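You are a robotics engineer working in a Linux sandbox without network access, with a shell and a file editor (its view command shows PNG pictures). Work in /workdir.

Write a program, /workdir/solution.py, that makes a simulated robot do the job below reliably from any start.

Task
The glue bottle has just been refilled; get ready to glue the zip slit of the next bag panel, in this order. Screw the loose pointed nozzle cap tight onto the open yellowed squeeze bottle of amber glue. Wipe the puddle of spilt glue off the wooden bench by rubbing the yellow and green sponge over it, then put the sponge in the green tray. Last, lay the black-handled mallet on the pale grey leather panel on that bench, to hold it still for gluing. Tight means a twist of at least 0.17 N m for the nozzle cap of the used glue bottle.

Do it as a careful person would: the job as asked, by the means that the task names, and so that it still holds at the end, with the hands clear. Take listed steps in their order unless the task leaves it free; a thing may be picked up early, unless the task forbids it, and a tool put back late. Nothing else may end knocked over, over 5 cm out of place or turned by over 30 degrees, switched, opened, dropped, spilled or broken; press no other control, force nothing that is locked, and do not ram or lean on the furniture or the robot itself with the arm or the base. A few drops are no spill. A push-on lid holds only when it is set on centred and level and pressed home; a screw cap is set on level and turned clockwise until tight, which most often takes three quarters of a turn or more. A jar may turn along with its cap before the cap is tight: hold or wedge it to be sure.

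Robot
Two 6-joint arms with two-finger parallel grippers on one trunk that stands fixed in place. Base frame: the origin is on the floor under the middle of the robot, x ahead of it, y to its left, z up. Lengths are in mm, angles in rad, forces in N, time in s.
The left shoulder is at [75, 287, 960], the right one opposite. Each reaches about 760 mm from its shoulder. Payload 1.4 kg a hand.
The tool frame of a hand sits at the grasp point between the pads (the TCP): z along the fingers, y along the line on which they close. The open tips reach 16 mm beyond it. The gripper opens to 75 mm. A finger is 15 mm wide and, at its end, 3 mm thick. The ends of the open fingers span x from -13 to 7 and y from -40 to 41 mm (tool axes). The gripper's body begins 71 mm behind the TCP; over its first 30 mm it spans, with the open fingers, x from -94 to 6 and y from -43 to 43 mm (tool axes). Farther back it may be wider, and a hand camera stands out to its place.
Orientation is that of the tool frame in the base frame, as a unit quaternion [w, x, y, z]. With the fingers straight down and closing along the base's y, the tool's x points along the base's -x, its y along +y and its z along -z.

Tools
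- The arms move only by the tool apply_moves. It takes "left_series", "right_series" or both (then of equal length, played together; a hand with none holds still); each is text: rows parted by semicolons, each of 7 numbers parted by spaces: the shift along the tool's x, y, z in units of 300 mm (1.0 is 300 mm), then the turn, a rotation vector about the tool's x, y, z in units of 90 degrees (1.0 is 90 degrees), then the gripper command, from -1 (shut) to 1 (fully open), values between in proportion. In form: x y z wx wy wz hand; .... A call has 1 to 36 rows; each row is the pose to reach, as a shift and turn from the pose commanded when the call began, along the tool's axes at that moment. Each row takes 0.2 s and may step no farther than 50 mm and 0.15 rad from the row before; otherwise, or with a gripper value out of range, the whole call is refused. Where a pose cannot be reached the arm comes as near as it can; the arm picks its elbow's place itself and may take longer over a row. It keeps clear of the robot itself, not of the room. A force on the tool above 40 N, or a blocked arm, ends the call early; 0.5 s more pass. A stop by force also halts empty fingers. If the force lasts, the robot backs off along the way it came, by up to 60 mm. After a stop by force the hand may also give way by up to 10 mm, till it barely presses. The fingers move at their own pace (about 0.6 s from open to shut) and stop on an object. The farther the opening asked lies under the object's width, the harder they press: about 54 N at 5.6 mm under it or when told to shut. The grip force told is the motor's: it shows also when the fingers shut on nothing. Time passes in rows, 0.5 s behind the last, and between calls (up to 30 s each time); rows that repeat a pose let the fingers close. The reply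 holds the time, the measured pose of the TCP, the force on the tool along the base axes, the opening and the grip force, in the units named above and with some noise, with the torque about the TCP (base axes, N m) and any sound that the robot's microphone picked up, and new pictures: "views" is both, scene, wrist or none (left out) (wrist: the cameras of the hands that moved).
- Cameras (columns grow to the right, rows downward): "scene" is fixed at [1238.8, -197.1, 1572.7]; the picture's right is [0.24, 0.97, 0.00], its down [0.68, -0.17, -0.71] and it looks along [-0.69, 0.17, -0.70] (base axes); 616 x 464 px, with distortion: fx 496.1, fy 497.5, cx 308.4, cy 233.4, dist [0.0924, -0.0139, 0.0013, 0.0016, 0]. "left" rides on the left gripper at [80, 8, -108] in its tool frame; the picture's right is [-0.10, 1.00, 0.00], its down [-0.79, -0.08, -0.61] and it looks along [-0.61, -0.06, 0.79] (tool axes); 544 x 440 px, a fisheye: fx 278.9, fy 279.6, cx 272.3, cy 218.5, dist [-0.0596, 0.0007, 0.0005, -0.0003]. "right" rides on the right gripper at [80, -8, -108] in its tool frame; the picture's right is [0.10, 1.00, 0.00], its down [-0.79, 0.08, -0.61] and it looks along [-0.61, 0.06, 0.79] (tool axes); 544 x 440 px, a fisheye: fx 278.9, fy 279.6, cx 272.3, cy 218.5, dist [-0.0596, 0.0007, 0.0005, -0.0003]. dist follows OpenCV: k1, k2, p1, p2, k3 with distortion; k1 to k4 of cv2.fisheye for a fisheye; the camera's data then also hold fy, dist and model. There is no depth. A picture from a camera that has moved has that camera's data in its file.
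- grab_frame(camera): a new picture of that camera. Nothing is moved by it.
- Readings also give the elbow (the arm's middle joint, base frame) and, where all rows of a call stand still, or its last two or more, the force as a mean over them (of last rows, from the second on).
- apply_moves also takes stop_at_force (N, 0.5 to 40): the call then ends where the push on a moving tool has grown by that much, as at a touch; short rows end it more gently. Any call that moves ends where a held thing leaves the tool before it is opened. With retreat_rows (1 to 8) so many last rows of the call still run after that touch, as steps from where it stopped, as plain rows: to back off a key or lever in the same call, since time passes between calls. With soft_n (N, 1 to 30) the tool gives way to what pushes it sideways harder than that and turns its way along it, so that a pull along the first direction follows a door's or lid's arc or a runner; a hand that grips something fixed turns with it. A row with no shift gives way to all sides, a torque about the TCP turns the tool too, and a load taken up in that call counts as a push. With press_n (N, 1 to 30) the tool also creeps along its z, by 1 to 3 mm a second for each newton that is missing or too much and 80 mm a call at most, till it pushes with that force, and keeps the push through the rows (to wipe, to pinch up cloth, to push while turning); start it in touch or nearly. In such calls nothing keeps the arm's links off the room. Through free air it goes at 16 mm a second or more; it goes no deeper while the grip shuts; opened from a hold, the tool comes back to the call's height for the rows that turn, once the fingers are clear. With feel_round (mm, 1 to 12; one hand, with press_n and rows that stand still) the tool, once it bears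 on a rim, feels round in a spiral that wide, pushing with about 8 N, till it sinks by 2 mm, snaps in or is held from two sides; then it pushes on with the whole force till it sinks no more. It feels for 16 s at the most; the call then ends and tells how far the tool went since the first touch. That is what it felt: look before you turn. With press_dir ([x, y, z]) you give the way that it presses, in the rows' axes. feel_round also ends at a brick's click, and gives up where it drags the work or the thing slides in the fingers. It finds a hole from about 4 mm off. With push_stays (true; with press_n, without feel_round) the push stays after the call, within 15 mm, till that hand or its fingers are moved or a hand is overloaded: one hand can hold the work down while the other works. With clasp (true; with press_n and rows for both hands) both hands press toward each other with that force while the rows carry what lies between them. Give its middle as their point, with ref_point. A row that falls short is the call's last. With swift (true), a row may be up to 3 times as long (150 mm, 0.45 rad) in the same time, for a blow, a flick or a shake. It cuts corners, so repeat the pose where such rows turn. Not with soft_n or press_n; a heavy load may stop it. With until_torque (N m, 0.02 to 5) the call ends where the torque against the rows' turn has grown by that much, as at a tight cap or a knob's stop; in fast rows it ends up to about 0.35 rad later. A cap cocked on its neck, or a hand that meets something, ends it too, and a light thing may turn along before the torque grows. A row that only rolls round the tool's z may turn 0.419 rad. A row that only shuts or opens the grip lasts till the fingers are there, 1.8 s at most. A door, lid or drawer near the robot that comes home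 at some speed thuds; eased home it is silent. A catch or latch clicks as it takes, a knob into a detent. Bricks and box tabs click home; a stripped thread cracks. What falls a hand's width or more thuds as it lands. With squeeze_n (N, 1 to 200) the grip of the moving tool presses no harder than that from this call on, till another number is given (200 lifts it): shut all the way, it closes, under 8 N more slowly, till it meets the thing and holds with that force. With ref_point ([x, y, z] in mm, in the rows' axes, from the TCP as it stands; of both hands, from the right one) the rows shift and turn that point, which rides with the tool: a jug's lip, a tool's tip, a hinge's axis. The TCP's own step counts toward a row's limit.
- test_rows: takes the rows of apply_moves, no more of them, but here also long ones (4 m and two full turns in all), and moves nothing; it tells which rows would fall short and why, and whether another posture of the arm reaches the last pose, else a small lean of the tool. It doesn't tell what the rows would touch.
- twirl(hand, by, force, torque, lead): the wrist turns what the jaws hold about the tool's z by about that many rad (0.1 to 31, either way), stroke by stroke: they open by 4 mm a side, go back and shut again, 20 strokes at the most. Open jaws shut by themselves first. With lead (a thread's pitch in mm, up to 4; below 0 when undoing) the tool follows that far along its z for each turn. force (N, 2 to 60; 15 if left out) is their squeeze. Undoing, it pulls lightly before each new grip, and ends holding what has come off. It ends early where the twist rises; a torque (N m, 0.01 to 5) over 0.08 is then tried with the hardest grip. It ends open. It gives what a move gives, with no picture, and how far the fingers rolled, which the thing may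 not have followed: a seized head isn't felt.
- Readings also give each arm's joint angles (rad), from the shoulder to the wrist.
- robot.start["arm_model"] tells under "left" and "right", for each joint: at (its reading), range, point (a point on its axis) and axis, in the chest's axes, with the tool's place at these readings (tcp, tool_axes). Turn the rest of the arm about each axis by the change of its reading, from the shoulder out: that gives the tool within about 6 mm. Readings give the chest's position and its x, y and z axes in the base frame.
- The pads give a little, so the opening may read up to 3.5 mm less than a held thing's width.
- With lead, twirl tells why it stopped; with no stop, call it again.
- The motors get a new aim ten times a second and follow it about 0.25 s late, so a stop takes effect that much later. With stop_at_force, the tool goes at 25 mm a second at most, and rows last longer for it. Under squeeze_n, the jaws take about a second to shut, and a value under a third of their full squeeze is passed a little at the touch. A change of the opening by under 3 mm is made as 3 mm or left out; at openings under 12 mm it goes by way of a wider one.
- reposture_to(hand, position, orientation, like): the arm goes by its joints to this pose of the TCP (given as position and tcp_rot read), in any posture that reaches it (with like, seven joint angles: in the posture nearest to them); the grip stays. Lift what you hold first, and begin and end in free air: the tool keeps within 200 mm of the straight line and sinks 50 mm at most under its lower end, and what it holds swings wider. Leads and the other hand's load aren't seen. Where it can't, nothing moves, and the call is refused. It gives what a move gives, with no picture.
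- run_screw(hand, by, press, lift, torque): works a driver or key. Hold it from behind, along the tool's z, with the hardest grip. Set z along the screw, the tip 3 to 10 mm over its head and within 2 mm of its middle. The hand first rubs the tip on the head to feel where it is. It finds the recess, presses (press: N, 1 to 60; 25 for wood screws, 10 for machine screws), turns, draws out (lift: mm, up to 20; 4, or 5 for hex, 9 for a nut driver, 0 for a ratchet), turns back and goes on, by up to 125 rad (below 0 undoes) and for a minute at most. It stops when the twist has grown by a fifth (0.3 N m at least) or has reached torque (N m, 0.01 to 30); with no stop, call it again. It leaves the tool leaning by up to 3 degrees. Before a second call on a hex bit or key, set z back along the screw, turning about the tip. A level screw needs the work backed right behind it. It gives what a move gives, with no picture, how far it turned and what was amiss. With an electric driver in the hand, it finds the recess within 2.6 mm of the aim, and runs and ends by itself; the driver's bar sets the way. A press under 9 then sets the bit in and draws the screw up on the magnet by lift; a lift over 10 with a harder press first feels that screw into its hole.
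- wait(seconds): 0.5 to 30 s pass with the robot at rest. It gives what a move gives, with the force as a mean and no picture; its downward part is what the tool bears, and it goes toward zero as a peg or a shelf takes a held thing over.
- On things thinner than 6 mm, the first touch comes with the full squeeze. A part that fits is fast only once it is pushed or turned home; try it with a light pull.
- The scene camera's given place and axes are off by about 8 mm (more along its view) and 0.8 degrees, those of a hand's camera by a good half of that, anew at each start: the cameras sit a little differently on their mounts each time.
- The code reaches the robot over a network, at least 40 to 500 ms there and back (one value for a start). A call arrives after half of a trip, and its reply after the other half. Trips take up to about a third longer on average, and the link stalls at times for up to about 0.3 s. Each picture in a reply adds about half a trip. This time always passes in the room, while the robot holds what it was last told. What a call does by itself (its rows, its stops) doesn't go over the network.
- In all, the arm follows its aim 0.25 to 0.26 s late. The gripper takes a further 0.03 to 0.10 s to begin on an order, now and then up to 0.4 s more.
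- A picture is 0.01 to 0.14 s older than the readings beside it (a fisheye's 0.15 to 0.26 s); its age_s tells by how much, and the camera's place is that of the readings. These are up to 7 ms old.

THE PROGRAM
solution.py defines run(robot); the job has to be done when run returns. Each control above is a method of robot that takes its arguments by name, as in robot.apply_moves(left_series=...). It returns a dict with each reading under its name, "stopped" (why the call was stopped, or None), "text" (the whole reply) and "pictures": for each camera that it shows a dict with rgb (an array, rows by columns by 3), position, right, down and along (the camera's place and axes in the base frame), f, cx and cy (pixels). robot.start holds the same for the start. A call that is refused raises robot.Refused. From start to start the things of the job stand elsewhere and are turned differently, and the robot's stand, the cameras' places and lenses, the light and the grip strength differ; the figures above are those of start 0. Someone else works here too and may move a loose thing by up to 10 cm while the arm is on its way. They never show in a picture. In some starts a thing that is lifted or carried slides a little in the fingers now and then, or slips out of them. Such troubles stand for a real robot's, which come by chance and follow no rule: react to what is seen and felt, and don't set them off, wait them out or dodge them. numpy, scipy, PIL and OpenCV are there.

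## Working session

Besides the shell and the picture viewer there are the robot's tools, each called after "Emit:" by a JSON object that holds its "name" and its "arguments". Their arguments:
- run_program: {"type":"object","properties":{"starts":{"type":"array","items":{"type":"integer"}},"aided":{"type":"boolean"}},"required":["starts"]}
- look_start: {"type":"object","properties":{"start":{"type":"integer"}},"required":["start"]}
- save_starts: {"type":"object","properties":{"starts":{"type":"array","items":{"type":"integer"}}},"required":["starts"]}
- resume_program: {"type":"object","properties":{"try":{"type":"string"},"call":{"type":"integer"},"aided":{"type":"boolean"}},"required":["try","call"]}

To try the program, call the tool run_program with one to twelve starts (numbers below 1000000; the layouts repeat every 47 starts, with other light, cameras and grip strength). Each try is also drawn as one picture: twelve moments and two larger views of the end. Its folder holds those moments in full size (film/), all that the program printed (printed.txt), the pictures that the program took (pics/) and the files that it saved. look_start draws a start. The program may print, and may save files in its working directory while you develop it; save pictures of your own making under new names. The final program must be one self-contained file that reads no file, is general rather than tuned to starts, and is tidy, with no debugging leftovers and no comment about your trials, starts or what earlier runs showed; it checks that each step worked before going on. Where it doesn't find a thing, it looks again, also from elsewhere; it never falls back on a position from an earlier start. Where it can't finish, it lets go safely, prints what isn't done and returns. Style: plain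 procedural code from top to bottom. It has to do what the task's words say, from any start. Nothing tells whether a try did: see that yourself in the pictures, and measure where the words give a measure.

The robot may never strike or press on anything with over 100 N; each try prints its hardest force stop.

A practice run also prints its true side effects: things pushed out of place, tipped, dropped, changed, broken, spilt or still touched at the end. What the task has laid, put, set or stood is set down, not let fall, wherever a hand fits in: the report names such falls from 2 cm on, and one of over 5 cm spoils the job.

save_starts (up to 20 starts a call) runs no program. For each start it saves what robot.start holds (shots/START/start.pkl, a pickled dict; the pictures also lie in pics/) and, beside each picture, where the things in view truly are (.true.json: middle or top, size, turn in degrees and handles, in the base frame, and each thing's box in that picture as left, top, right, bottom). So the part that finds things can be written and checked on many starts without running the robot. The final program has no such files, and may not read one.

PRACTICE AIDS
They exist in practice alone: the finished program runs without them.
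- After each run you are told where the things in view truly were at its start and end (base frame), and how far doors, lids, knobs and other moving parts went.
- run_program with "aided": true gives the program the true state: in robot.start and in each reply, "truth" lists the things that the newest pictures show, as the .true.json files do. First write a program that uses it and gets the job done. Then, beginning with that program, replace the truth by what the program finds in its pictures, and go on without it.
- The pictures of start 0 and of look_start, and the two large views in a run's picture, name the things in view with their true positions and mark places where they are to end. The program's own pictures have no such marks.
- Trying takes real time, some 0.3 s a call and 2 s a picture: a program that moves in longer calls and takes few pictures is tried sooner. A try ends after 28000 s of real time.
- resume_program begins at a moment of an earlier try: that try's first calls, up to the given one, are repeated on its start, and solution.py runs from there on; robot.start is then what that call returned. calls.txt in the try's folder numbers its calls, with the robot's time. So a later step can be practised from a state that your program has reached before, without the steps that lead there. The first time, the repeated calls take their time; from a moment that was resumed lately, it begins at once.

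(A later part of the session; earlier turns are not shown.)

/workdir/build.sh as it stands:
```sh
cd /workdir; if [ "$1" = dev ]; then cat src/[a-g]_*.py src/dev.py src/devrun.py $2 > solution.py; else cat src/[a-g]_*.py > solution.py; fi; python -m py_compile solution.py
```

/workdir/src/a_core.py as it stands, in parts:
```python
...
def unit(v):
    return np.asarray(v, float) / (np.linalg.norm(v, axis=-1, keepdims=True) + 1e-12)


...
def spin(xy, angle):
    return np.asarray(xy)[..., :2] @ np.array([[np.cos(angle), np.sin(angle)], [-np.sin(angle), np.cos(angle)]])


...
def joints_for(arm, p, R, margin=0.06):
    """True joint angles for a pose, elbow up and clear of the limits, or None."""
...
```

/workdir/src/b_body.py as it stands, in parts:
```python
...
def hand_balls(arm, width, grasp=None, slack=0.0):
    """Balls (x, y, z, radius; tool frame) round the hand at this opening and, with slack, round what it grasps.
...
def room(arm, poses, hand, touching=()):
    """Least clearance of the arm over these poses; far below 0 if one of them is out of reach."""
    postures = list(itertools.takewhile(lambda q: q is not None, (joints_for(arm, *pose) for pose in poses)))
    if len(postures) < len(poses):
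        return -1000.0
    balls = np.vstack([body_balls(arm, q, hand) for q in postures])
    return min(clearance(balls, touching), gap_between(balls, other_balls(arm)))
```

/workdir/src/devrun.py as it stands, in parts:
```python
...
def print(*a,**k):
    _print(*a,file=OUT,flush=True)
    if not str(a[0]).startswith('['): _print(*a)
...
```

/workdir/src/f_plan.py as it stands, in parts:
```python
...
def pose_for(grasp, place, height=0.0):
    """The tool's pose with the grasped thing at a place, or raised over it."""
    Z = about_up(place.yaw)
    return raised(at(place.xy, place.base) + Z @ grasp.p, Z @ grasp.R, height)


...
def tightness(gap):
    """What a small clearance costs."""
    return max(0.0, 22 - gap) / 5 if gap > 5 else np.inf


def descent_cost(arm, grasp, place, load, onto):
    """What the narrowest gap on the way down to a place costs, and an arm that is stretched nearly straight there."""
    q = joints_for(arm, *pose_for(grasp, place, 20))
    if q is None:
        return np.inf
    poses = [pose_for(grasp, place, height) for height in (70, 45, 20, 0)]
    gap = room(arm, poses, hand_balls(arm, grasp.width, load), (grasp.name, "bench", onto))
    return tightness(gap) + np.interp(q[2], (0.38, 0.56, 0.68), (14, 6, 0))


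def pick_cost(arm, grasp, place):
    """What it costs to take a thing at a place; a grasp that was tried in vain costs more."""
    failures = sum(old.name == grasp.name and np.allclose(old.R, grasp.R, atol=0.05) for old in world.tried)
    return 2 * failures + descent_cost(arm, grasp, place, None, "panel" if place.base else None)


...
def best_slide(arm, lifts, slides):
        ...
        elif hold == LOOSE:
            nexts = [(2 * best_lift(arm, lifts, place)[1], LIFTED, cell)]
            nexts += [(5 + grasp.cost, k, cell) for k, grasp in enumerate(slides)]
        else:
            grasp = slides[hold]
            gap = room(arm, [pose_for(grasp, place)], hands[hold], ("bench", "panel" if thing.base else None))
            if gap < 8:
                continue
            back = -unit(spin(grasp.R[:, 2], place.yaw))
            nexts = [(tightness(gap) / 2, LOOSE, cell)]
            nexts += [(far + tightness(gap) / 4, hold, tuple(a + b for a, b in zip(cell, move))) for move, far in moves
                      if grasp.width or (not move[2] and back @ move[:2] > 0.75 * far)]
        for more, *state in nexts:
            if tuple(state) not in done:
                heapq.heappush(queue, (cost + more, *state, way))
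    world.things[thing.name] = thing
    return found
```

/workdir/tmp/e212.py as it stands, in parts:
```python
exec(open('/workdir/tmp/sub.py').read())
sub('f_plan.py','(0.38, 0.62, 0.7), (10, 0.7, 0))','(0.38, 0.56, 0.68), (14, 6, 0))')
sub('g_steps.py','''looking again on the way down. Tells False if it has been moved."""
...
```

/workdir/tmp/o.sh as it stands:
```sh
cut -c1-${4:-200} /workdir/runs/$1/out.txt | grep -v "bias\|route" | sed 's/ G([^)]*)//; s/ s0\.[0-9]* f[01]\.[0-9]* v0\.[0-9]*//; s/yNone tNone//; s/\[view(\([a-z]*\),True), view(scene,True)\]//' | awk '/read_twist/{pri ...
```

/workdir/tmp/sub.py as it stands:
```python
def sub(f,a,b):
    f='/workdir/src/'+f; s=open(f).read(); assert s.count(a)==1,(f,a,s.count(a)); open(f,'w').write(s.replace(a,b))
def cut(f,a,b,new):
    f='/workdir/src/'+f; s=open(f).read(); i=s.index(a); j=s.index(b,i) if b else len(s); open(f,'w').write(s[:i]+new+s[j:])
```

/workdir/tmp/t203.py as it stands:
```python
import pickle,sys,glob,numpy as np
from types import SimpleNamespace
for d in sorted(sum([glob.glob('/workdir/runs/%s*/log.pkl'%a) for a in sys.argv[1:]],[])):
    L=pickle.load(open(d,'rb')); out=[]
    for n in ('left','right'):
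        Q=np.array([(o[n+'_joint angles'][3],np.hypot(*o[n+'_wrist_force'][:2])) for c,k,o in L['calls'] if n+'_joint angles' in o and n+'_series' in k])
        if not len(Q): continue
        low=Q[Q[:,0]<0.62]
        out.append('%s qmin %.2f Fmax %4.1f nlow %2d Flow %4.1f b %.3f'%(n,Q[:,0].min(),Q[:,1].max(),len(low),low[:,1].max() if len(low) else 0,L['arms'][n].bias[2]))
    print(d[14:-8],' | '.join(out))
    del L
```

```bash
cd /workdir && cat > tmp/e1.py <<'EOF'
exec(open('/workdir/tmp/sub.py').read())
cut('f_plan.py','def descent_cost(','def pick_cost(','''def stretch_cost(arm, grasp, place):
    """What it costs that the arm is nearly straight just over a place: it is hard to control then."""
    q = joints_for(arm, *pose_for(grasp, place, 20))
    return np.inf if q is None else np.interp(q[2], (0.38, 0.56, 0.68), (14, 6, 0))


def descent_cost(arm, grasp, place, load, onto):
    """What the arm's stretch and the narrowest gap on the way down to a place cost."""
    cost = stretch_cost(arm, grasp, place)
    if cost < np.inf:
        poses = [pose_for(grasp, place, height) for height in (70, 45, 20, 0)]
        cost += tightness(room(arm, poses, hand_balls(arm, grasp.width, load), (grasp.name, "bench", onto)))
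    return cost


''')
sub('f_plan.py','''            back = -unit(spin(grasp.R[:, 2], place.yaw))
            nexts = [(tightness(gap) / 2, LOOSE, cell)]
            nexts += [(far + tightness(gap) / 4, hold, tuple(a + b for a, b in zip(cell, move))) for move, far in moves
''','''            back = -unit(spin(grasp.R[:, 2], place.yaw))
            awkward = tightness(gap) / 4 + stretch_cost(arm, grasp, place) / 2 * (len(way) > 1)
            nexts = [(2 * awkward, LOOSE, cell)]
            nexts += [(far + awkward, hold, tuple(a + b for a, b in zip(cell, move))) for move, far in moves
''')
EOF
python tmp/e1.py; (python tmp/t210.py m > tmp/after_m.txt & python tmp/t210.py s > tmp/after_s.txt; wait); diff <(sed 's/ [0-9.]*s$//' tmp/before_m.txt) <(sed 's/ [0-9.]*s$//' tmp/after_m.txt); diff tmp/before_s.txt tmp/after_s.txt; grep -c . tmp/after_m.txt; grep "FAIL\|DITHER" tmp/after_*.txt; awk '{print $NF}' tmp/after_m.txt | sort -n | tail -3
```

```text
24c24
< 23  slide head s-109 lean 28 roll 0 q[1.01 1.06 0.98 0.85 0.64] by [ -40. -160.] 20; LIFT head s-109 lean 40 roll -0 ex 0.3 q1.01 put q0.73 oh -23
---
> 23  slide head s-109 lean 28 roll 0 q[1.01 1.34 1.58 1.50 1.62] by [-160. -160.] 20; LIFT head s-109 lean 46 roll -0 ex 0.1 q1.81 put q0.81 oh -22
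27c27
< 26  slide shaft s-49 lean 12 roll 0 q[1.15 0.68] by [40.  0.] 0; LIFT shaft s-69 lean 46 roll 0 ex 3.0 q1.00 put q0.74 oh -9
---
> 26  slide shaft s-67 lean 12 roll 0 q[1.18 0.75] by [40.  0.] 0; LIFT shaft s-69 lean 46 roll 0 ex 3.0 q1.00 put q0.74 oh -9
39c39
< 38  slide shaft s56 lean 26 roll 0 q[1.00 1.12 0.59 0.62 0.63] by [-120.  120.] 80; LIFT shaft s-61 lean 46 roll 0 ex 1.8 q1.06 put q0.72 oh -11
---
> 38  slide shaft s99 lean 12 roll 0 q[0.84 0.96 1.07 1.13 0.73] by [-120.  120.] 80; LIFT shaft s-61 lean 46 roll 0 ex 1.8 q1.06 put q0.72 oh -11
47
4.5s
5.2s
6.4s
```

```bash
cd /workdir && (python tmp/t114.py 0 > tmp/after0.txt & python tmp/t114.py 1 > tmp/after1.txt; wait) ; sort -n tmp/after0.txt tmp/after1.txt | grep slide; sh build.sh dev src/hook6.py; cat src/hook6.py; python -c "print(23+47*22, 38+47*21, 26+47*21, 1001%47)"
```

```text
0 7  slide head s-106 lean 50 roll -14 by [-40.   0.] 0; LIFT head s-109 lean 46 roll -0 ex 0.1 0.1s
2 15  slide head s-111 lean 41 roll 14 by [-40.   0.] 40; LIFT head s-109 lean 46 roll -0 ex 0.1 0.2s
6 14  slide shaft s18 lean 38 roll 0 by [-160.    0.] -80; LIFT head s-109 lean 46 roll -0 ex 0.1 2.7s
8 55  slide head s-109 lean 16 roll -0 by [0. 0.] 20; LIFT shaft s-61 lean 46 roll 0 ex 1.8 0.1s
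9 39  slide head s-111 lean 41 roll -14 by [-40.   0.] 20; LIFT shaft s-61 lean 46 roll 0 ex 1.8 0.1s
10 15  slide hook s-100 lean 52 roll 0 by [-160. -160.] 0; LIFT head s-109 lean 46 roll -0 ex 0.1 0.2s
13 39  slide shaft s-51 lean 40 roll -14 by [-80. -40.] 40; LIFT shaft s-61 lean 46 roll 0 ex 1.8 1.5s
14 25  slide shaft s-36 lean 38 roll 0 by [-40.   0.] 0; LIFT head s-109 lean 46 roll -0 ex 0.1 0.1s
22 32  slide shaft s18 lean 38 roll 0 by [-160.    0.] -60; LIFT head s-109 lean 33 roll 0 ex 0.1 2.8s
23 24  slide head s-109 lean 28 roll 0 by [-160. -160.] 20; LIFT head s-109 lean 46 roll -0 ex 0.1 2.0s
26 26  slide shaft s-67 lean 12 roll 0 by [40.  0.] 0; LIFT shaft s-69 lean 46 roll 0 ex 3.0 1.4s
27 14  slide head s-109 lean 28 roll 0 by [-80.  40.] 80; LIFT head s-109 lean 46 roll -0 ex 0.1 0.9s
28 17  slide head s-109 lean 28 roll 0 by [-40.   0.] 80; LIFT head s-109 lean 40 roll -0 ex 0.0 0.9s
29 26  slide hook s-98 lean 46 roll 0 by [-40.   0.] 0; LIFT shaft s-69 lean 46 roll 0 ex 3.0 0.1s
31 39  slide shaft s-39 lean 18 roll -14 by [  0. -40.] 40; LIFT shaft s-61 lean 46 roll 0 ex 1.8 0.5s
33 39  slide head s-109 lean 28 roll 0 by [-40.   0.] 20; LIFT shaft s-61 lean 46 roll 0 ex 1.8 0.2s
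37 37  slide shaft s-49 lean 12 roll 0 by [-40. -40.] 20; LIFT shaft s-61 lean 46 roll 0 ex 1.8 0.4s
38 39  slide shaft s99 lean 12 roll 0 by [-120.  120.] 80; LIFT shaft s-61 lean 46 roll 0 ex 1.8 4.9s
40 14  slide head s-109 lean 39 roll -0 by [-120. -160.] 20; LIFT head s-109 lean 40 roll -0 ex 2.3 2.5s
def _run(robot):
    set_up(robot); take_stock(survey()); say('MALLET')
    attempt(lay_mallet)
1057 1025 1013 14
```

Emit:
{"name": "run_program", "arguments": {"starts": [1001,1057,1025,1013]}}

```text
start 1001: the program ran to its end; ended at 288 s after 143 calls; force stops 0; side effects: sponge was laid on the spill, not wiped over it; picture: runs/064_start1001/film.png
truly, at the start (base frame, mm): used glue bottle middle [456.0, -46.0, 819.0], turned 175.0 degrees; sponge middle [418.0, 196.0, 776.0]; tray for finished tags top [575.0, 428.0, 763.0], turned 50.0 degrees; two-faced mallet middle [618.0, -212.0, 772.0], turned -129.0 degrees; top panel of the left pile middle [650.0, 64.0, 763.0], its own corners [[611.0, 179.0, 764.0], [549.0, -3.0, 762.0], [674.0, -46.0, 763.0], [736.0, 136.0, 762.0]], 100% lying open; nozzle cap of the used glue bottle middle [440.0, -260.0, 793.0], turned -90.0 degrees
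truly, at the end (base frame, mm): used glue bottle middle [456.0, -46.0, 819.0], turned 175.0 degrees; sponge middle [418.0, 196.0, 776.0]; tray for finished tags top [575.0, 428.0, 763.0], turned 50.0 degrees; two-faced mallet middle [643.0, 108.0, 773.0], turned 163.0 degrees; top panel of the left pile middle [652.0, 64.0, 761.0], its own corners [[610.0, 178.0, 761.0], [552.0, -4.0, 761.0], [678.0, -45.0, 761.0], [737.0, 138.0, 761.0]], 100% lying open; nozzle cap of the used glue bottle middle [440.0, -260.0, 793.0], turned -90.0 degrees; tray for finished tags middle [575.0, 428.0, 772.0], turned 50.0 degrees; glue brush middle [485.0, -676.0, 765.0], turned -87.0 degrees; lid of the glue pot middle [510.0, -750.0, 818.0], turned -90.0 degrees; glue pot middle [510.0, -750.0, 791.0], turned -90.0 degrees; nozzle cap of the new glue bottle middle [650.0, -750.0, 898.0], turned -70.0 degrees; crepe rubber block middle [690.0, -670.0, 769.0], turned -70.0 degrees; blunt bone folder middle [770.0, -529.0, 763.0], turned -78.0 degrees; pencil middle [730.0, 460.0, 764.0], turned -80.0 degrees; new glue bottle middle [650.0, -750.0, 819.0], turned -70.0 degrees
the right arm stopped: stopped in row 8 (right hand): the held thing left the tool; the commanded pose is now the measured one; trying again
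the right arm stopped: stopped in row 8 (right hand): the held thing left the tool; the commanded pose is now the measured one; trying again

start 1057: the program ran to its end; ended at 160 s after 86 calls; force stops 0; side effects: sponge was laid on the spill, not wiped over it; picture: runs/064_start1057/film.png
truly, at the start (base frame, mm): used glue bottle middle [487.0, -142.0, 819.0], turned 19.0 degrees; sponge middle [421.0, 293.0, 776.0]; tray for finished tags top [527.0, 455.0, 763.0], turned 1.0 degrees; two-faced mallet middle [697.0, -235.0, 772.0], turned 68.0 degrees; top panel of the left pile middle [650.0, 64.0, 763.0], its own corners [[611.0, 178.0, 764.0], [549.0, -3.0, 762.0], [674.0, -46.0, 763.0], [736.0, 136.0, 762.0]], 100% lying open; nozzle cap of the used glue bottle middle [440.0, -260.0, 793.0], turned -90.0 degrees; glue brush middle [485.0, -676.0, 765.0], turned -87.0 degrees; lid of the glue pot middle [510.0, -750.0, 818.0], turned -90.0 degrees; glue pot middle [510.0, -750.0, 791.0], turned -90.0 degrees; tray for finished tags middle [527.0, 455.0, 772.0], turned 1.0 degrees
truly, at the end (base frame, mm): used glue bottle middle [487.0, -142.0, 819.0], turned 19.0 degrees; sponge middle [421.0, 293.0, 776.0]; tray for finished tags top [527.0, 455.0, 763.0], turned 1.0 degrees; two-faced mallet middle [640.0, 97.0, 773.0], turned 161.0 degrees; top panel of the left pile middle [651.0, 64.0, 761.0], its own corners [[612.0, 179.0, 761.0], [549.0, -3.0, 761.0], [674.0, -46.0, 761.0], [737.0, 136.0, 761.0]], 100% lying open; nozzle cap of the used glue bottle middle [440.0, -260.0, 793.0], turned -90.0 degrees; tray for finished tags middle [527.0, 455.0, 772.0], turned 1.0 degrees; glue brush middle [485.0,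 -676.0, 765.0], turned -87.0 degrees; lid of the glue pot middle [510.0, -750.0, 818.0], turned -90.0 degrees; glue pot middle [510.0, -750.0, 791.0], turned -90.0 degrees; nozzle cap of the new glue bottle middle [650.0, -750.0, 898.0], turned -70.0 degrees; pencil middle [730.0, 460.0, 764.0], turned -80.0 degrees; crepe rubber block middle [690.0, -670.0, 769.0], turned -70.0 degrees; new glue bottle middle [650.0, -750.0, 819.0], turned -70.0 degrees; steel star stamp middle [480.0, -819.0, 767.0], turned -90.0 degrees; blunt bone folder middle [770.0, -529.0, 763.0], turned -78.0 degrees

start 1025: the program ran to its end; ended at 213 s after 103 calls; force stops 0; side effects: sponge was laid on the spill, not wiped over it; picture: runs/064_start1025/film.png
truly, at the start (base frame, mm): used glue bottle middle [434.0, -238.0, 819.0], turned -147.0 degrees; sponge middle [474.0, 135.0, 776.0]; tray for finished tags top [537.0, 417.0, 763.0], turned 122.0 degrees; two-faced mallet middle [653.0, -306.0, 772.0], turned -56.0 degrees; top panel of the left pile middle [650.0, 14.0, 763.0], its own corners [[611.0, 128.0, 764.0], [549.0, -53.0, 762.0], [674.0, -96.0, 763.0], [736.0, 86.0, 762.0]], 100% lying open; nozzle cap of the used glue bottle middle [440.0, -310.0, 793.0], turned -90.0 degrees; glue brush middle [485.0, -726.0, 765.0], turned -87.0 degrees; tray for finished tags middle [537.0, 417.0, 772.0], turned 122.0 degrees; lid of the glue pot middle [510.0, -800.0, 818.0], turned -90.0 degrees
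truly, at the end (base frame, mm): used glue bottle middle [434.0, -238.0, 819.0], turned -147.0 degrees; sponge middle [474.0, 135.0, 776.0]; tray for finished tags top [537.0, 417.0, 763.0], turned 122.0 degrees; two-faced mallet middle [642.0, 47.0, 773.0], turned 162.0 degrees; top panel of the left pile middle [650.0, 14.0, 761.0], its own corners [[611.0, 129.0, 761.0], [548.0, -53.0, 761.0], [674.0, -96.0, 761.0], [736.0, 86.0, 761.0]], 100% lying open; nozzle cap of the used glue bottle middle [440.0, -310.0, 793.0], turned -90.0 degrees; tray for finished tags middle [537.0, 417.0, 772.0], turned 122.0 degrees; glue brush middle [485.0, -726.0, 765.0], turned -87.0 degrees; lid of the glue pot middle [510.0, -800.0, 818.0], turned -90.0 degrees; pencil middle [730.0, 410.0, 764.0], turned -80.0 degrees; glue pot middle [510.0, -800.0, 791.0], turned -90.0 degrees; blunt bone folder middle [770.0, -579.0, 763.0], turned -78.0 degrees; nozzle cap of the new glue bottle middle [650.0, -800.0, 898.0], turned -70.0 degrees
the right arm stopped: stopped in row 7 (right hand): the held thing left the tool; the commanded pose is now the measured one; trying again

start 1013: the program ran to its end; ended at 99 s after 44 calls; force stops 0; side effects: sponge was laid on the spill, not wiped over it; picture: runs/064_start1013/film.png
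truly, at the start (base frame, mm): used glue bottle middle [447.0, -160.0, 819.0], turned -156.0 degrees; sponge middle [418.0, 204.0, 776.0]; tray for finished tags top [513.0, 434.0, 763.0], turned -149.0 degrees; two-faced mallet middle [549.0, -394.0, 772.0], turned 11.0 degrees; top panel of the left pile middle [650.0, 64.0, 763.0], its own corners [[611.0, 179.0, 764.0], [549.0, -3.0, 762.0], [674.0, -46.0, 763.0], [736.0, 136.0, 762.0]], 100% lying open; nozzle cap of the used glue bottle middle [440.0, -260.0, 793.0], turned -90.0 degrees; glue brush middle [485.0, -676.0, 765.0], turned -87.0 degrees; lid of the glue pot middle [510.0, -750.0, 818.0], turned -90.0 degrees
truly, at the end (base frame, mm): used glue bottle middle [447.0, -160.0, 819.0], turned -156.0 degrees; sponge middle [418.0, 204.0, 776.0]; tray for finished tags top [513.0, 434.0, 763.0], turned -149.0 degrees; two-faced mallet middle [657.0, 87.0, 773.0], turned 145.0 degrees; top panel of the left pile middle [651.0, 65.0, 761.0], its own corners [[612.0, 179.0, 762.0], [549.0, -2.0, 761.0], [675.0, -45.0, 761.0], [737.0, 136.0, 761.0]], 100% lying open; tray for finished tags middle [513.0, 434.0, 772.0], turned -149.0 degrees; nozzle cap of the used glue bottle middle [440.0, -260.0, 793.0], turned -90.0 degrees; glue brush middle [485.0, -676.0, 765.0], turned -87.0 degrees; lid of the glue pot middle [510.0, -750.0, 818.0], turned -90.0 degrees; glue pot middle [510.0, -750.0, 791.0], turned -90.0 degrees; nozzle cap of the new glue bottle middle [650.0, -750.0, 898.0], turned -70.0 degrees; pencil middle [730.0, 460.0, 764.0], turned -80.0 degrees; crepe rubber block middle [690.0, -670.0, 769.0], turned -70.0 degrees; new glue bottle middle [650.0, -750.0, 819.0], turned -70.0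 degrees; steel star stamp middle [480.0, -819.0, 767.0], turned -90.0 degrees; blunt bone folder middle [770.0, -529.0, 763.0], turned -78.0 degrees
```

```bash
cd /workdir && for s in 1001 1057 1025; do echo == $s; sh tmp/o.sh 064_start$s | cut -c1-170 | tail -32; done; python tmp/t203.py 2>/dev/null | tail -5
```

```text
== 1001
 capP([ 421.5 -273.5] 0 b0) true 
 malletP([ 525.8 -250.8] 87 b0) true 
arr1880 5.4s
[75] usable  -> [G(mallet p[-46.   2.  24.] z[ 0.57 -0.2  -0.79] c12.0),, G(mallet p[-47.   2.  24.] z[ 0.66 -0.18 -0.73] c9.0), G(mallet p[-107. 
[79] check_on [mallet]  -> 0.84 mal=0.44/0.68 bot=0.13/0.67 tra!0.46 pan=0.87 spo=0.88 cap=0.80/0.77 | mal:0.44/0.68 tra:0.55/1.00 now P([ 525.8 -250.1] 87 b0 s0.61
[81] lower right P([ 525.8 -250.1] 87 b0) [55, 42] -> 41.60 tcp[ 474.2 -357.    61.4] op53.6 F[-5.3, 0.0, 0.1]  
[83] check_on [mallet]  -> 7.07 mal=0.34/0.60 bot!-0.04/0.68 tra!0.46 pan=0.86 spo=0.88 cap=0.78/0.75 | mal:- tra:0.54/1.00 now P([ 521.4 -248.7] 89 b0 s0.61 f0.75 
[89] lower right P([ 521.4 -248.7] 89 b0) [30, 20, 10, 0] -> -0.62 tcp[ 487.  -357.6   19.1] op53.6 F[0.0, -0.1, -1.5]  
[91] shut_on right -> None tcp[ 486.5 -358.    16.9] op30.6 F[-1.6, 0.4, 4.5]  
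[93] anchor right -> None adrift False 
the right arm stopped: stopped in row 8 (right hand): the held thing left the tool; the commanded pose is now the measured one; trying again
[112] take_stock  -> None bottleP([445.9 -59.8] 0 b0) true 
 trayP([580.4 407.6] 47 b0) true 
 panelP([636.7  44.9] 69 b0) true 
 spongeP([417.8 183.4] 107 b0) true 
 capP([ 421.4 -273.2] 0 b0) true 
 malletP([ 510.2 -251. ] 88 b0) true 
arr1880 5.5s
[112] usable  -> [G(mallet p[-46.   2.  24.] z[ 0.57 -0.2  -0.79] c12.0),, G(mallet p[-47.   2.  24.] z[ 0.66 -0.18 -0.73] c9.0), G(mallet p[-111.
[116] check_on [mallet]  -> 1.23 mal=0.43/0.68 bot=0.15/0.71 tra!0.46 pan=0.87 spo=0.88 cap=0.79/0.76 | mal:0.44/0.68 tra:0.55/1.00 now P([ 510.6 -250. ] 88 b0 s0.5
[118] lower right P([ 510.6 -250. ] 88 b0) [55, 42] -> 41.66 tcp[ 461.  -356.8   61.4] op54.5 F[-2.9, -0.6, 2.1]  
[120] check_on [mallet]  -> 7.36 mal=0.35/0.59 bot!0.07/0.63 tra!0.46 pan=0.86 spo=0.88 cap=0.77/0.75 | mal:0.33/0.58 tra:0.54/1.00 now P([ 505.9 -248.6] 90 b0 s0.5
[126] lower right P([ 505.9 -248.6] 90 b0) [30, 20, 10, 0] -> -0.87 tcp[ 474.6 -357.5   18.9] op54.5 F[-0.2, -0.1, 2.3]  
[128] shut_on right -> None tcp[ 474.  -358.    16.8] op30.6 F[-2.4, -0.1, 5.5]  
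[129] check_hold right -> None tcp[ 440.  -360.5   87.8] op30.6 F[4.2, 0.2, -4.3] 
[131] check_hold right -> None tcp[557.8 -12.8  56.6] op30.4 F[-8.2, -9.0, -3.8] 
[133] check_on [panel]  -> 0.00 pan=0.80 bot=0.21/0.71 tra!0.13 spo=0.75 cap=0.82/0.70 | pan:0.79/1.00 now P([636.7  44.9] 69 b0) true  
[136] lower right P([638.3  76.5] 69 b3) [20, 10, 4, 1] -> 15.30 tcp[573.9  -8.3  35.1] op30.4 F[-12.0, -10.2, 1.0]  
[138] let_go right P([644.5  83.8] 68 b3) -> None tcp[567.4 -11.7  16.9] op54.3 F[-2.3, -1.7, 0.7] 
[143] check_on [mallet]  -> 10.45 mal!0.11/0.76 bot=0.28/0.74 tra!0.14 pan=0.75 spo=0.74 cap=0.82/0.72 | mal:0.64/0.76 now P([639.2  88.7] 72 b3) true  2.0s
[143] lay_mallet  -> None overhang -15 P([639.2  88.7] 72 b3)P([636.7  44.9] 69 b0) 10.2s
[143] cpu 63 pictures 49 time 288.1
== 1057
arr1904 5.8s
[12] MALLET
[12] usable  -> [G(mallet p[-47.   2.  24.] z[ 0.66 -0.18 -0.73] c14.5),, G(mallet p[-49.   2.  23.] z[ 0.72 -0.17 -0.67] c11.0), G(mallet p[-111
[12] best_slide  -> [G(mallet p[-109.  -30.   20.] z[ 0.    0.47 -0.88] c1.9), [P([ 709.3 -234.4] 338 b0), P([ 709.3 -274.4] 338 b0), P([ 709.3 -314.4] 338 b0)]]  1.8s
[16] check_on [mallet]  -> 0.98 mal=0.54/0.71 bot=0.36/0.75 cap=0.80/0.78 tra!0.46 pan=0.87 spo=0.75 | mal:0.53/0.71 tra:0.57/1.00 now P([ 708.5 -234.3] 338 b0 s0.6
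[18] lower right P([ 708.5 -234.3] 338 b0) [55, 42] -> 43.24 tcp[ 592.5 -233.    63.7] op54.0 F[-1.1, -0.3, 1.1]  
[20] check_on [mallet]  -> 0.39 mal=0.52/0.70 bot=0.40/0.72 cap=0.60/0.79 tra!0.46 pan=0.87 spo=0.78 | mal:0.52/0.69 tra:0.57/1.00 now P([ 708.7 -234.4] 338 b0 s0.6
[26] lower right P([ 708.7 -234.4] 338 b0) [30, 20, 10, 0] -> -0.45 tcp[ 597.4 -221.4   20. ] op54.0 F[12.6, 0.7, -0.4]  
[27] shut_on right -> None tcp[ 597.1 -221.4   19.7] op30.9 F[7.1, -0.3, 0.0]  
[30] let_go right P([ 710.3 -313.9] -22 b0) -> None tcp[ 591.8 -299.7   19.9] op54.0 F[6.6, 1.0, 0.1] 
[33] check_on [mallet]  -> 4.66 mal=0.43/0.71 bot=0.29/0.78 cap=0.77/0.76 tra!0.46 pan=0.87 spo=0.79 | mal:0.53/0.71 tra:0.57/1.00 now P([ 710.1 -309.7] -21 b0) tru
[33] best_slide  -> [G(mallet p[-53.   0.  20.] z[ 0.62  0.   -0.79] c1.4), [P([ 710.1 -309.7] -21 b0), P([ 710.1 -349.7] -1 b0), P([ 710.1 -389.7] 19 b0)]]  
[37] check_on [mallet]  -> 0.69 mal=0.70/0.73 bot=0.28/0.73 cap!0.00/0.00 tra!0.46 pan=0.87 spo=0.81 | mal:0.68/0.71 tra:0.57/1.00 now P([ 710.6 -310.1] -21 b0) tru
[39] lower right P([ 710.6 -310.1] -21 b0) [55, 42] -> 42.11 tcp[ 647.7 -285.3   62. ] op43.9 F[-7.4, -0.4, 1.6]  
[41] check_on [mallet]  -> 1.05 mal=0.69/0.67 bot=0.28/0.80 cap!0.10/0.00 tra!0.46 pan=0.87 spo=0.81 | mal:0.67/0.68 tra:0.57/1.00 now P([ 709.7 -309.7] -21 b0) tru
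[47] lower right P([ 709.7 -309.7] -21 b0) [30, 20, 10, 0] -> 0.74 tcp[ 661.4 -290.7   20.7] op43.9 F[3.9, 0.4, -1.3]  
[48] shut_on right -> None tcp[ 661.9 -290.5   21.2] op13.3 F[4.0, 0.4, 0.3]  
[51] let_go right P([ 708.  -392.1] 18 b0) -> None tcp[ 659.5 -407.2   21.1] op44.3 F[-3.1, 1.2, -0.3] 
[54] check_on [mallet]  -> 1.62 mal=0.64/0.73 bot=0.33/0.74 cap=0.78/0.73 tra!0.46 pan=0.87 spo=0.80 | mal:0.67/0.73 tra:0.57/1.00 now P([ 709.5 -392.6] 18 b0) true
[58] check_on [mallet]  -> 0.42 mal=0.53/0.69 bot!0.31/0.45 cap!0.22/0.00 tra!0.46 pan=0.85 spo=0.78 | mal:0.55/0.69 bot:- tra:0.55/1.00 now P([ 709.3 -392.9] 18 b0
[60] lower right P([ 709.3 -392.9] 18 b0) [55, 42] -> 42.81 tcp[ 590.5 -381.7   62. ] op54.3 F[-1.1, 0.4, 2.4]  
[62] check_on [mallet]  -> 0.28 mal=0.54/0.67 bot!0.25/0.47 cap!0.07/0.00 tra!0.46 pan=0.79 spo=0.80 | mal:0.56/0.68 bot:- tra:0.56/1.00 now P([ 709.3 -392.9] 18 b0
[68] lower right P([ 709.3 -392.9] 18 b0) [30, 20, 10, 0] -> -1.19 tcp[ 595.8 -396.3   18. ] op54.3 F[5.6, 0.8, -2.4]  
[70] shut_on right -> None tcp[ 595.  -395.3   16.4] op30.4 F[-6.6, 0.3, 3.6]  
[71] check_hold right -> None tcp[ 579.4 -358.3   82.7] op30.4 F[0.6, 0.5, -5.6] 
[72] check_hold right -> None tcp[578.5   6.8  63.6] op30.4 F[0.2, 0.6, -2.0] 
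[74] check_on [panel]  -> 0.00 pan=0.90 bot=0.30/0.73 cap=0.78/0.72 tra!0.46 spo=0.80 | pan:0.89/1.00 tra:0.57/1.00 now P([652.9  67.1] 71 b0) tru
[79] lower right P([653.1  98.7] 71 b3) [35, 20, 10, 4, 1] -> 0.89 tcp[584.3   5.6  20. ] op30.4 F[7.4, 5.7, -4.0]  
[81] let_go right P([649.4  97. ] 71 b3) -> None tcp[584.5   5.1  17.5] op54.3 F[-5.6, -4.0, 1.4] 
[86] check_on [mallet]  -> 2.67 mal=0.58/0.80 bot=0.34/0.69 cap=0.78/0.75 tra!0.46 pan=0.70 spo=0.81 | mal:0.57/0.81 tra:0.57/1.00 now P([650.2  98.9] 72 b3) true  
[86] lay_mallet  -> None overhang -20 P([650.2  98.9] 72 b3)P([652.9  67.1] 71 b0) 29.0s
[86] cpu 40 pictures 31 time 159.6
== 1025
[26] lower right P([ 641.1 -319.7] 214 b0) [30, 20, 10, 0] -> -1.72 tcp[ 671.1 -299.    18.2] op44.0 F[-1.3, -0.5, 1.0]  
[27] shut_on right -> None tcp[ 673.9 -300.3   22.8] op13.2 F[4.6, 0.0, 1.9]  
[30] let_go right P([ 520.5 -398.4] -87 b0) -> None tcp[ 512.7 -363.5   21.2] op44.0 F[-1.8, 1.3, 0.3] 
[33] check_on [mallet]  -> 8.15 mal=0.28/0.69 bot=0.31/0.76 cap=0.71/0.70 tra=0.77 pan=0.88 spo=0.90 | mal:0.52/0.69 now P([ 526.  -393.8] -86 b0) true  2.0s
[38] check_on [mallet]  -> 4.10 mal=0.61/0.70 bot=0.12/0.69 cap=0.73/0.71 tra=0.77 pan=0.87 spo=0.71 | mal:0.56/0.70 now P([ 526.1 -397.7] -87 b0) true  2.2s
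[40] lower right P([ 526.1 -397.7] -87 b0) [55, 42] -> 39.73 tcp[ 519.7 -320.9   58.9] op44.0 F[-1.2, -0.5, -0.9]  
[42] check_on [mallet]  -> 0.18 mal=0.48/0.71 bot=0.13/0.73 cap=0.71/0.72 tra=0.77 pan=0.79 spo=0.92 | mal:0.50/0.71 now P([ 526.2 -397.7] -87 b0) true  2.3s
[48] lower right P([ 526.2 -397.7] -87 b0) [30, 20, 10, 0] -> -1.02 tcp[ 521.3 -337.2   18.1] op44.0 F[-5.7, -1.6, 1.2]  
[50] shut_on right -> None tcp[ 522.7 -336.6   15.8] op13.5 F[0.1, 0.9, 3.2]  
[52] anchor right -> None adrift False 
the right arm stopped: stopped in row 7 (right hand): the held thing left the tool; the commanded pose is now the measured one; trying again
[71] take_stock  -> None bottleP([ 424.6 -246.3] 0 b0) true 
 trayP([538.  398.7] 31 b0) true 
 panelP([637.5   1. ] 70 b0) true 
 spongeP([473.5 122.9] 71 b0) true 
 capP([ 428.9 -318.2] 0 b0) true 
 malletP([ 526.5 -393.7] 277 b0) true 
arr1823 4.9s
[71] usable  -> [G(mallet p[-44.   2.  24.] z[ 0.47 -0.21 -0.86] c11.8),, G(mallet p[-46.   2.  24.] z[ 0.57 -0.2  -0.79] c8.8), G(mallet p[-107.
[75] check_on [mallet]  -> 1.50 mal=0.59/0.71 bot!0.09/0.65 tra=0.77 pan=0.88 spo=0.67 cap=0.61/0.70 | mal:0.60/0.71 bot:- now P([ 527.1 -394.9] 277 b0 s0.64 f0.70 
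[77] lower right P([ 527.1 -394.9] 277 b0) [55, 42] -> 42.06 tcp[ 517.7 -318.8   61.2] op43.2 F[-0.3, -0.2, 2.4]  
[79] check_on [mallet]  -> 0.09 mal=0.48/0.71 bot!0.08/0.67 tra=0.77 pan=0.86 spo=0.91 cap=0.71/0.69 | mal:0.49/0.71 bot:- now P([ 527.1 -394.9] 277 b0 s0.64 f0.70 
[85] lower right P([ 527.1 -394.9] 277 b0) [30, 20, 10, 0] -> 3.65 tcp[ 523.6 -332.7   22.8] op43.2 F[4.5, 0.6, -1.1]  
[87] shut_on right -> None tcp[ 520.5 -334.1   16.1] op13.5 F[-0.2, 1.0, 4.1]  
[88] check_hold right -> None tcp[ 515.4 -297.4   84.1] op13.5 F[0.0, -1.0, -5.1] 
[90] check_hold right -> None tcp[613.9 -35.7  57.1] op13.5 F[-6.4, -3.0, -3.2] 
[92] check_on [panel]  -> 0.00 pan=0.81 bot!0.15/0.42 tra=0.78 spo=0.88 cap!0.06/0.18 | pan:0.79/1.00 now P([637.5   1. ] 70 b0) true  
[96] lower right P([638.6  32.6] 70 b3) [20, 10, 4, 1] -> 2.69 tcp[619.3 -25.3  21.7] op13.5 F[6.1, 2.6, -1.1]  
[98] let_go right P([639.3  33.1] 69 b3) -> None tcp[615.4 -25.1  19.1] op43.5 F[-5.9, -1.5, 0.7] 
[103] check_on [mallet]  -> 3.51 mal=0.57/0.76 bot=0.31/0.84 tra=0.78 pan=0.73 spo=0.92 cap=0.56/0.71 | mal:0.67/0.76 now P([637.8  33. ] 71 b3) true  2.1s
[103] lay_mallet  -> None overhang -24 P([637.8  33. ] 71 b3)P([637.5   1. ] 70 b0) 10.2s
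[103] cpu 46 pictures 36 time 213.1
```

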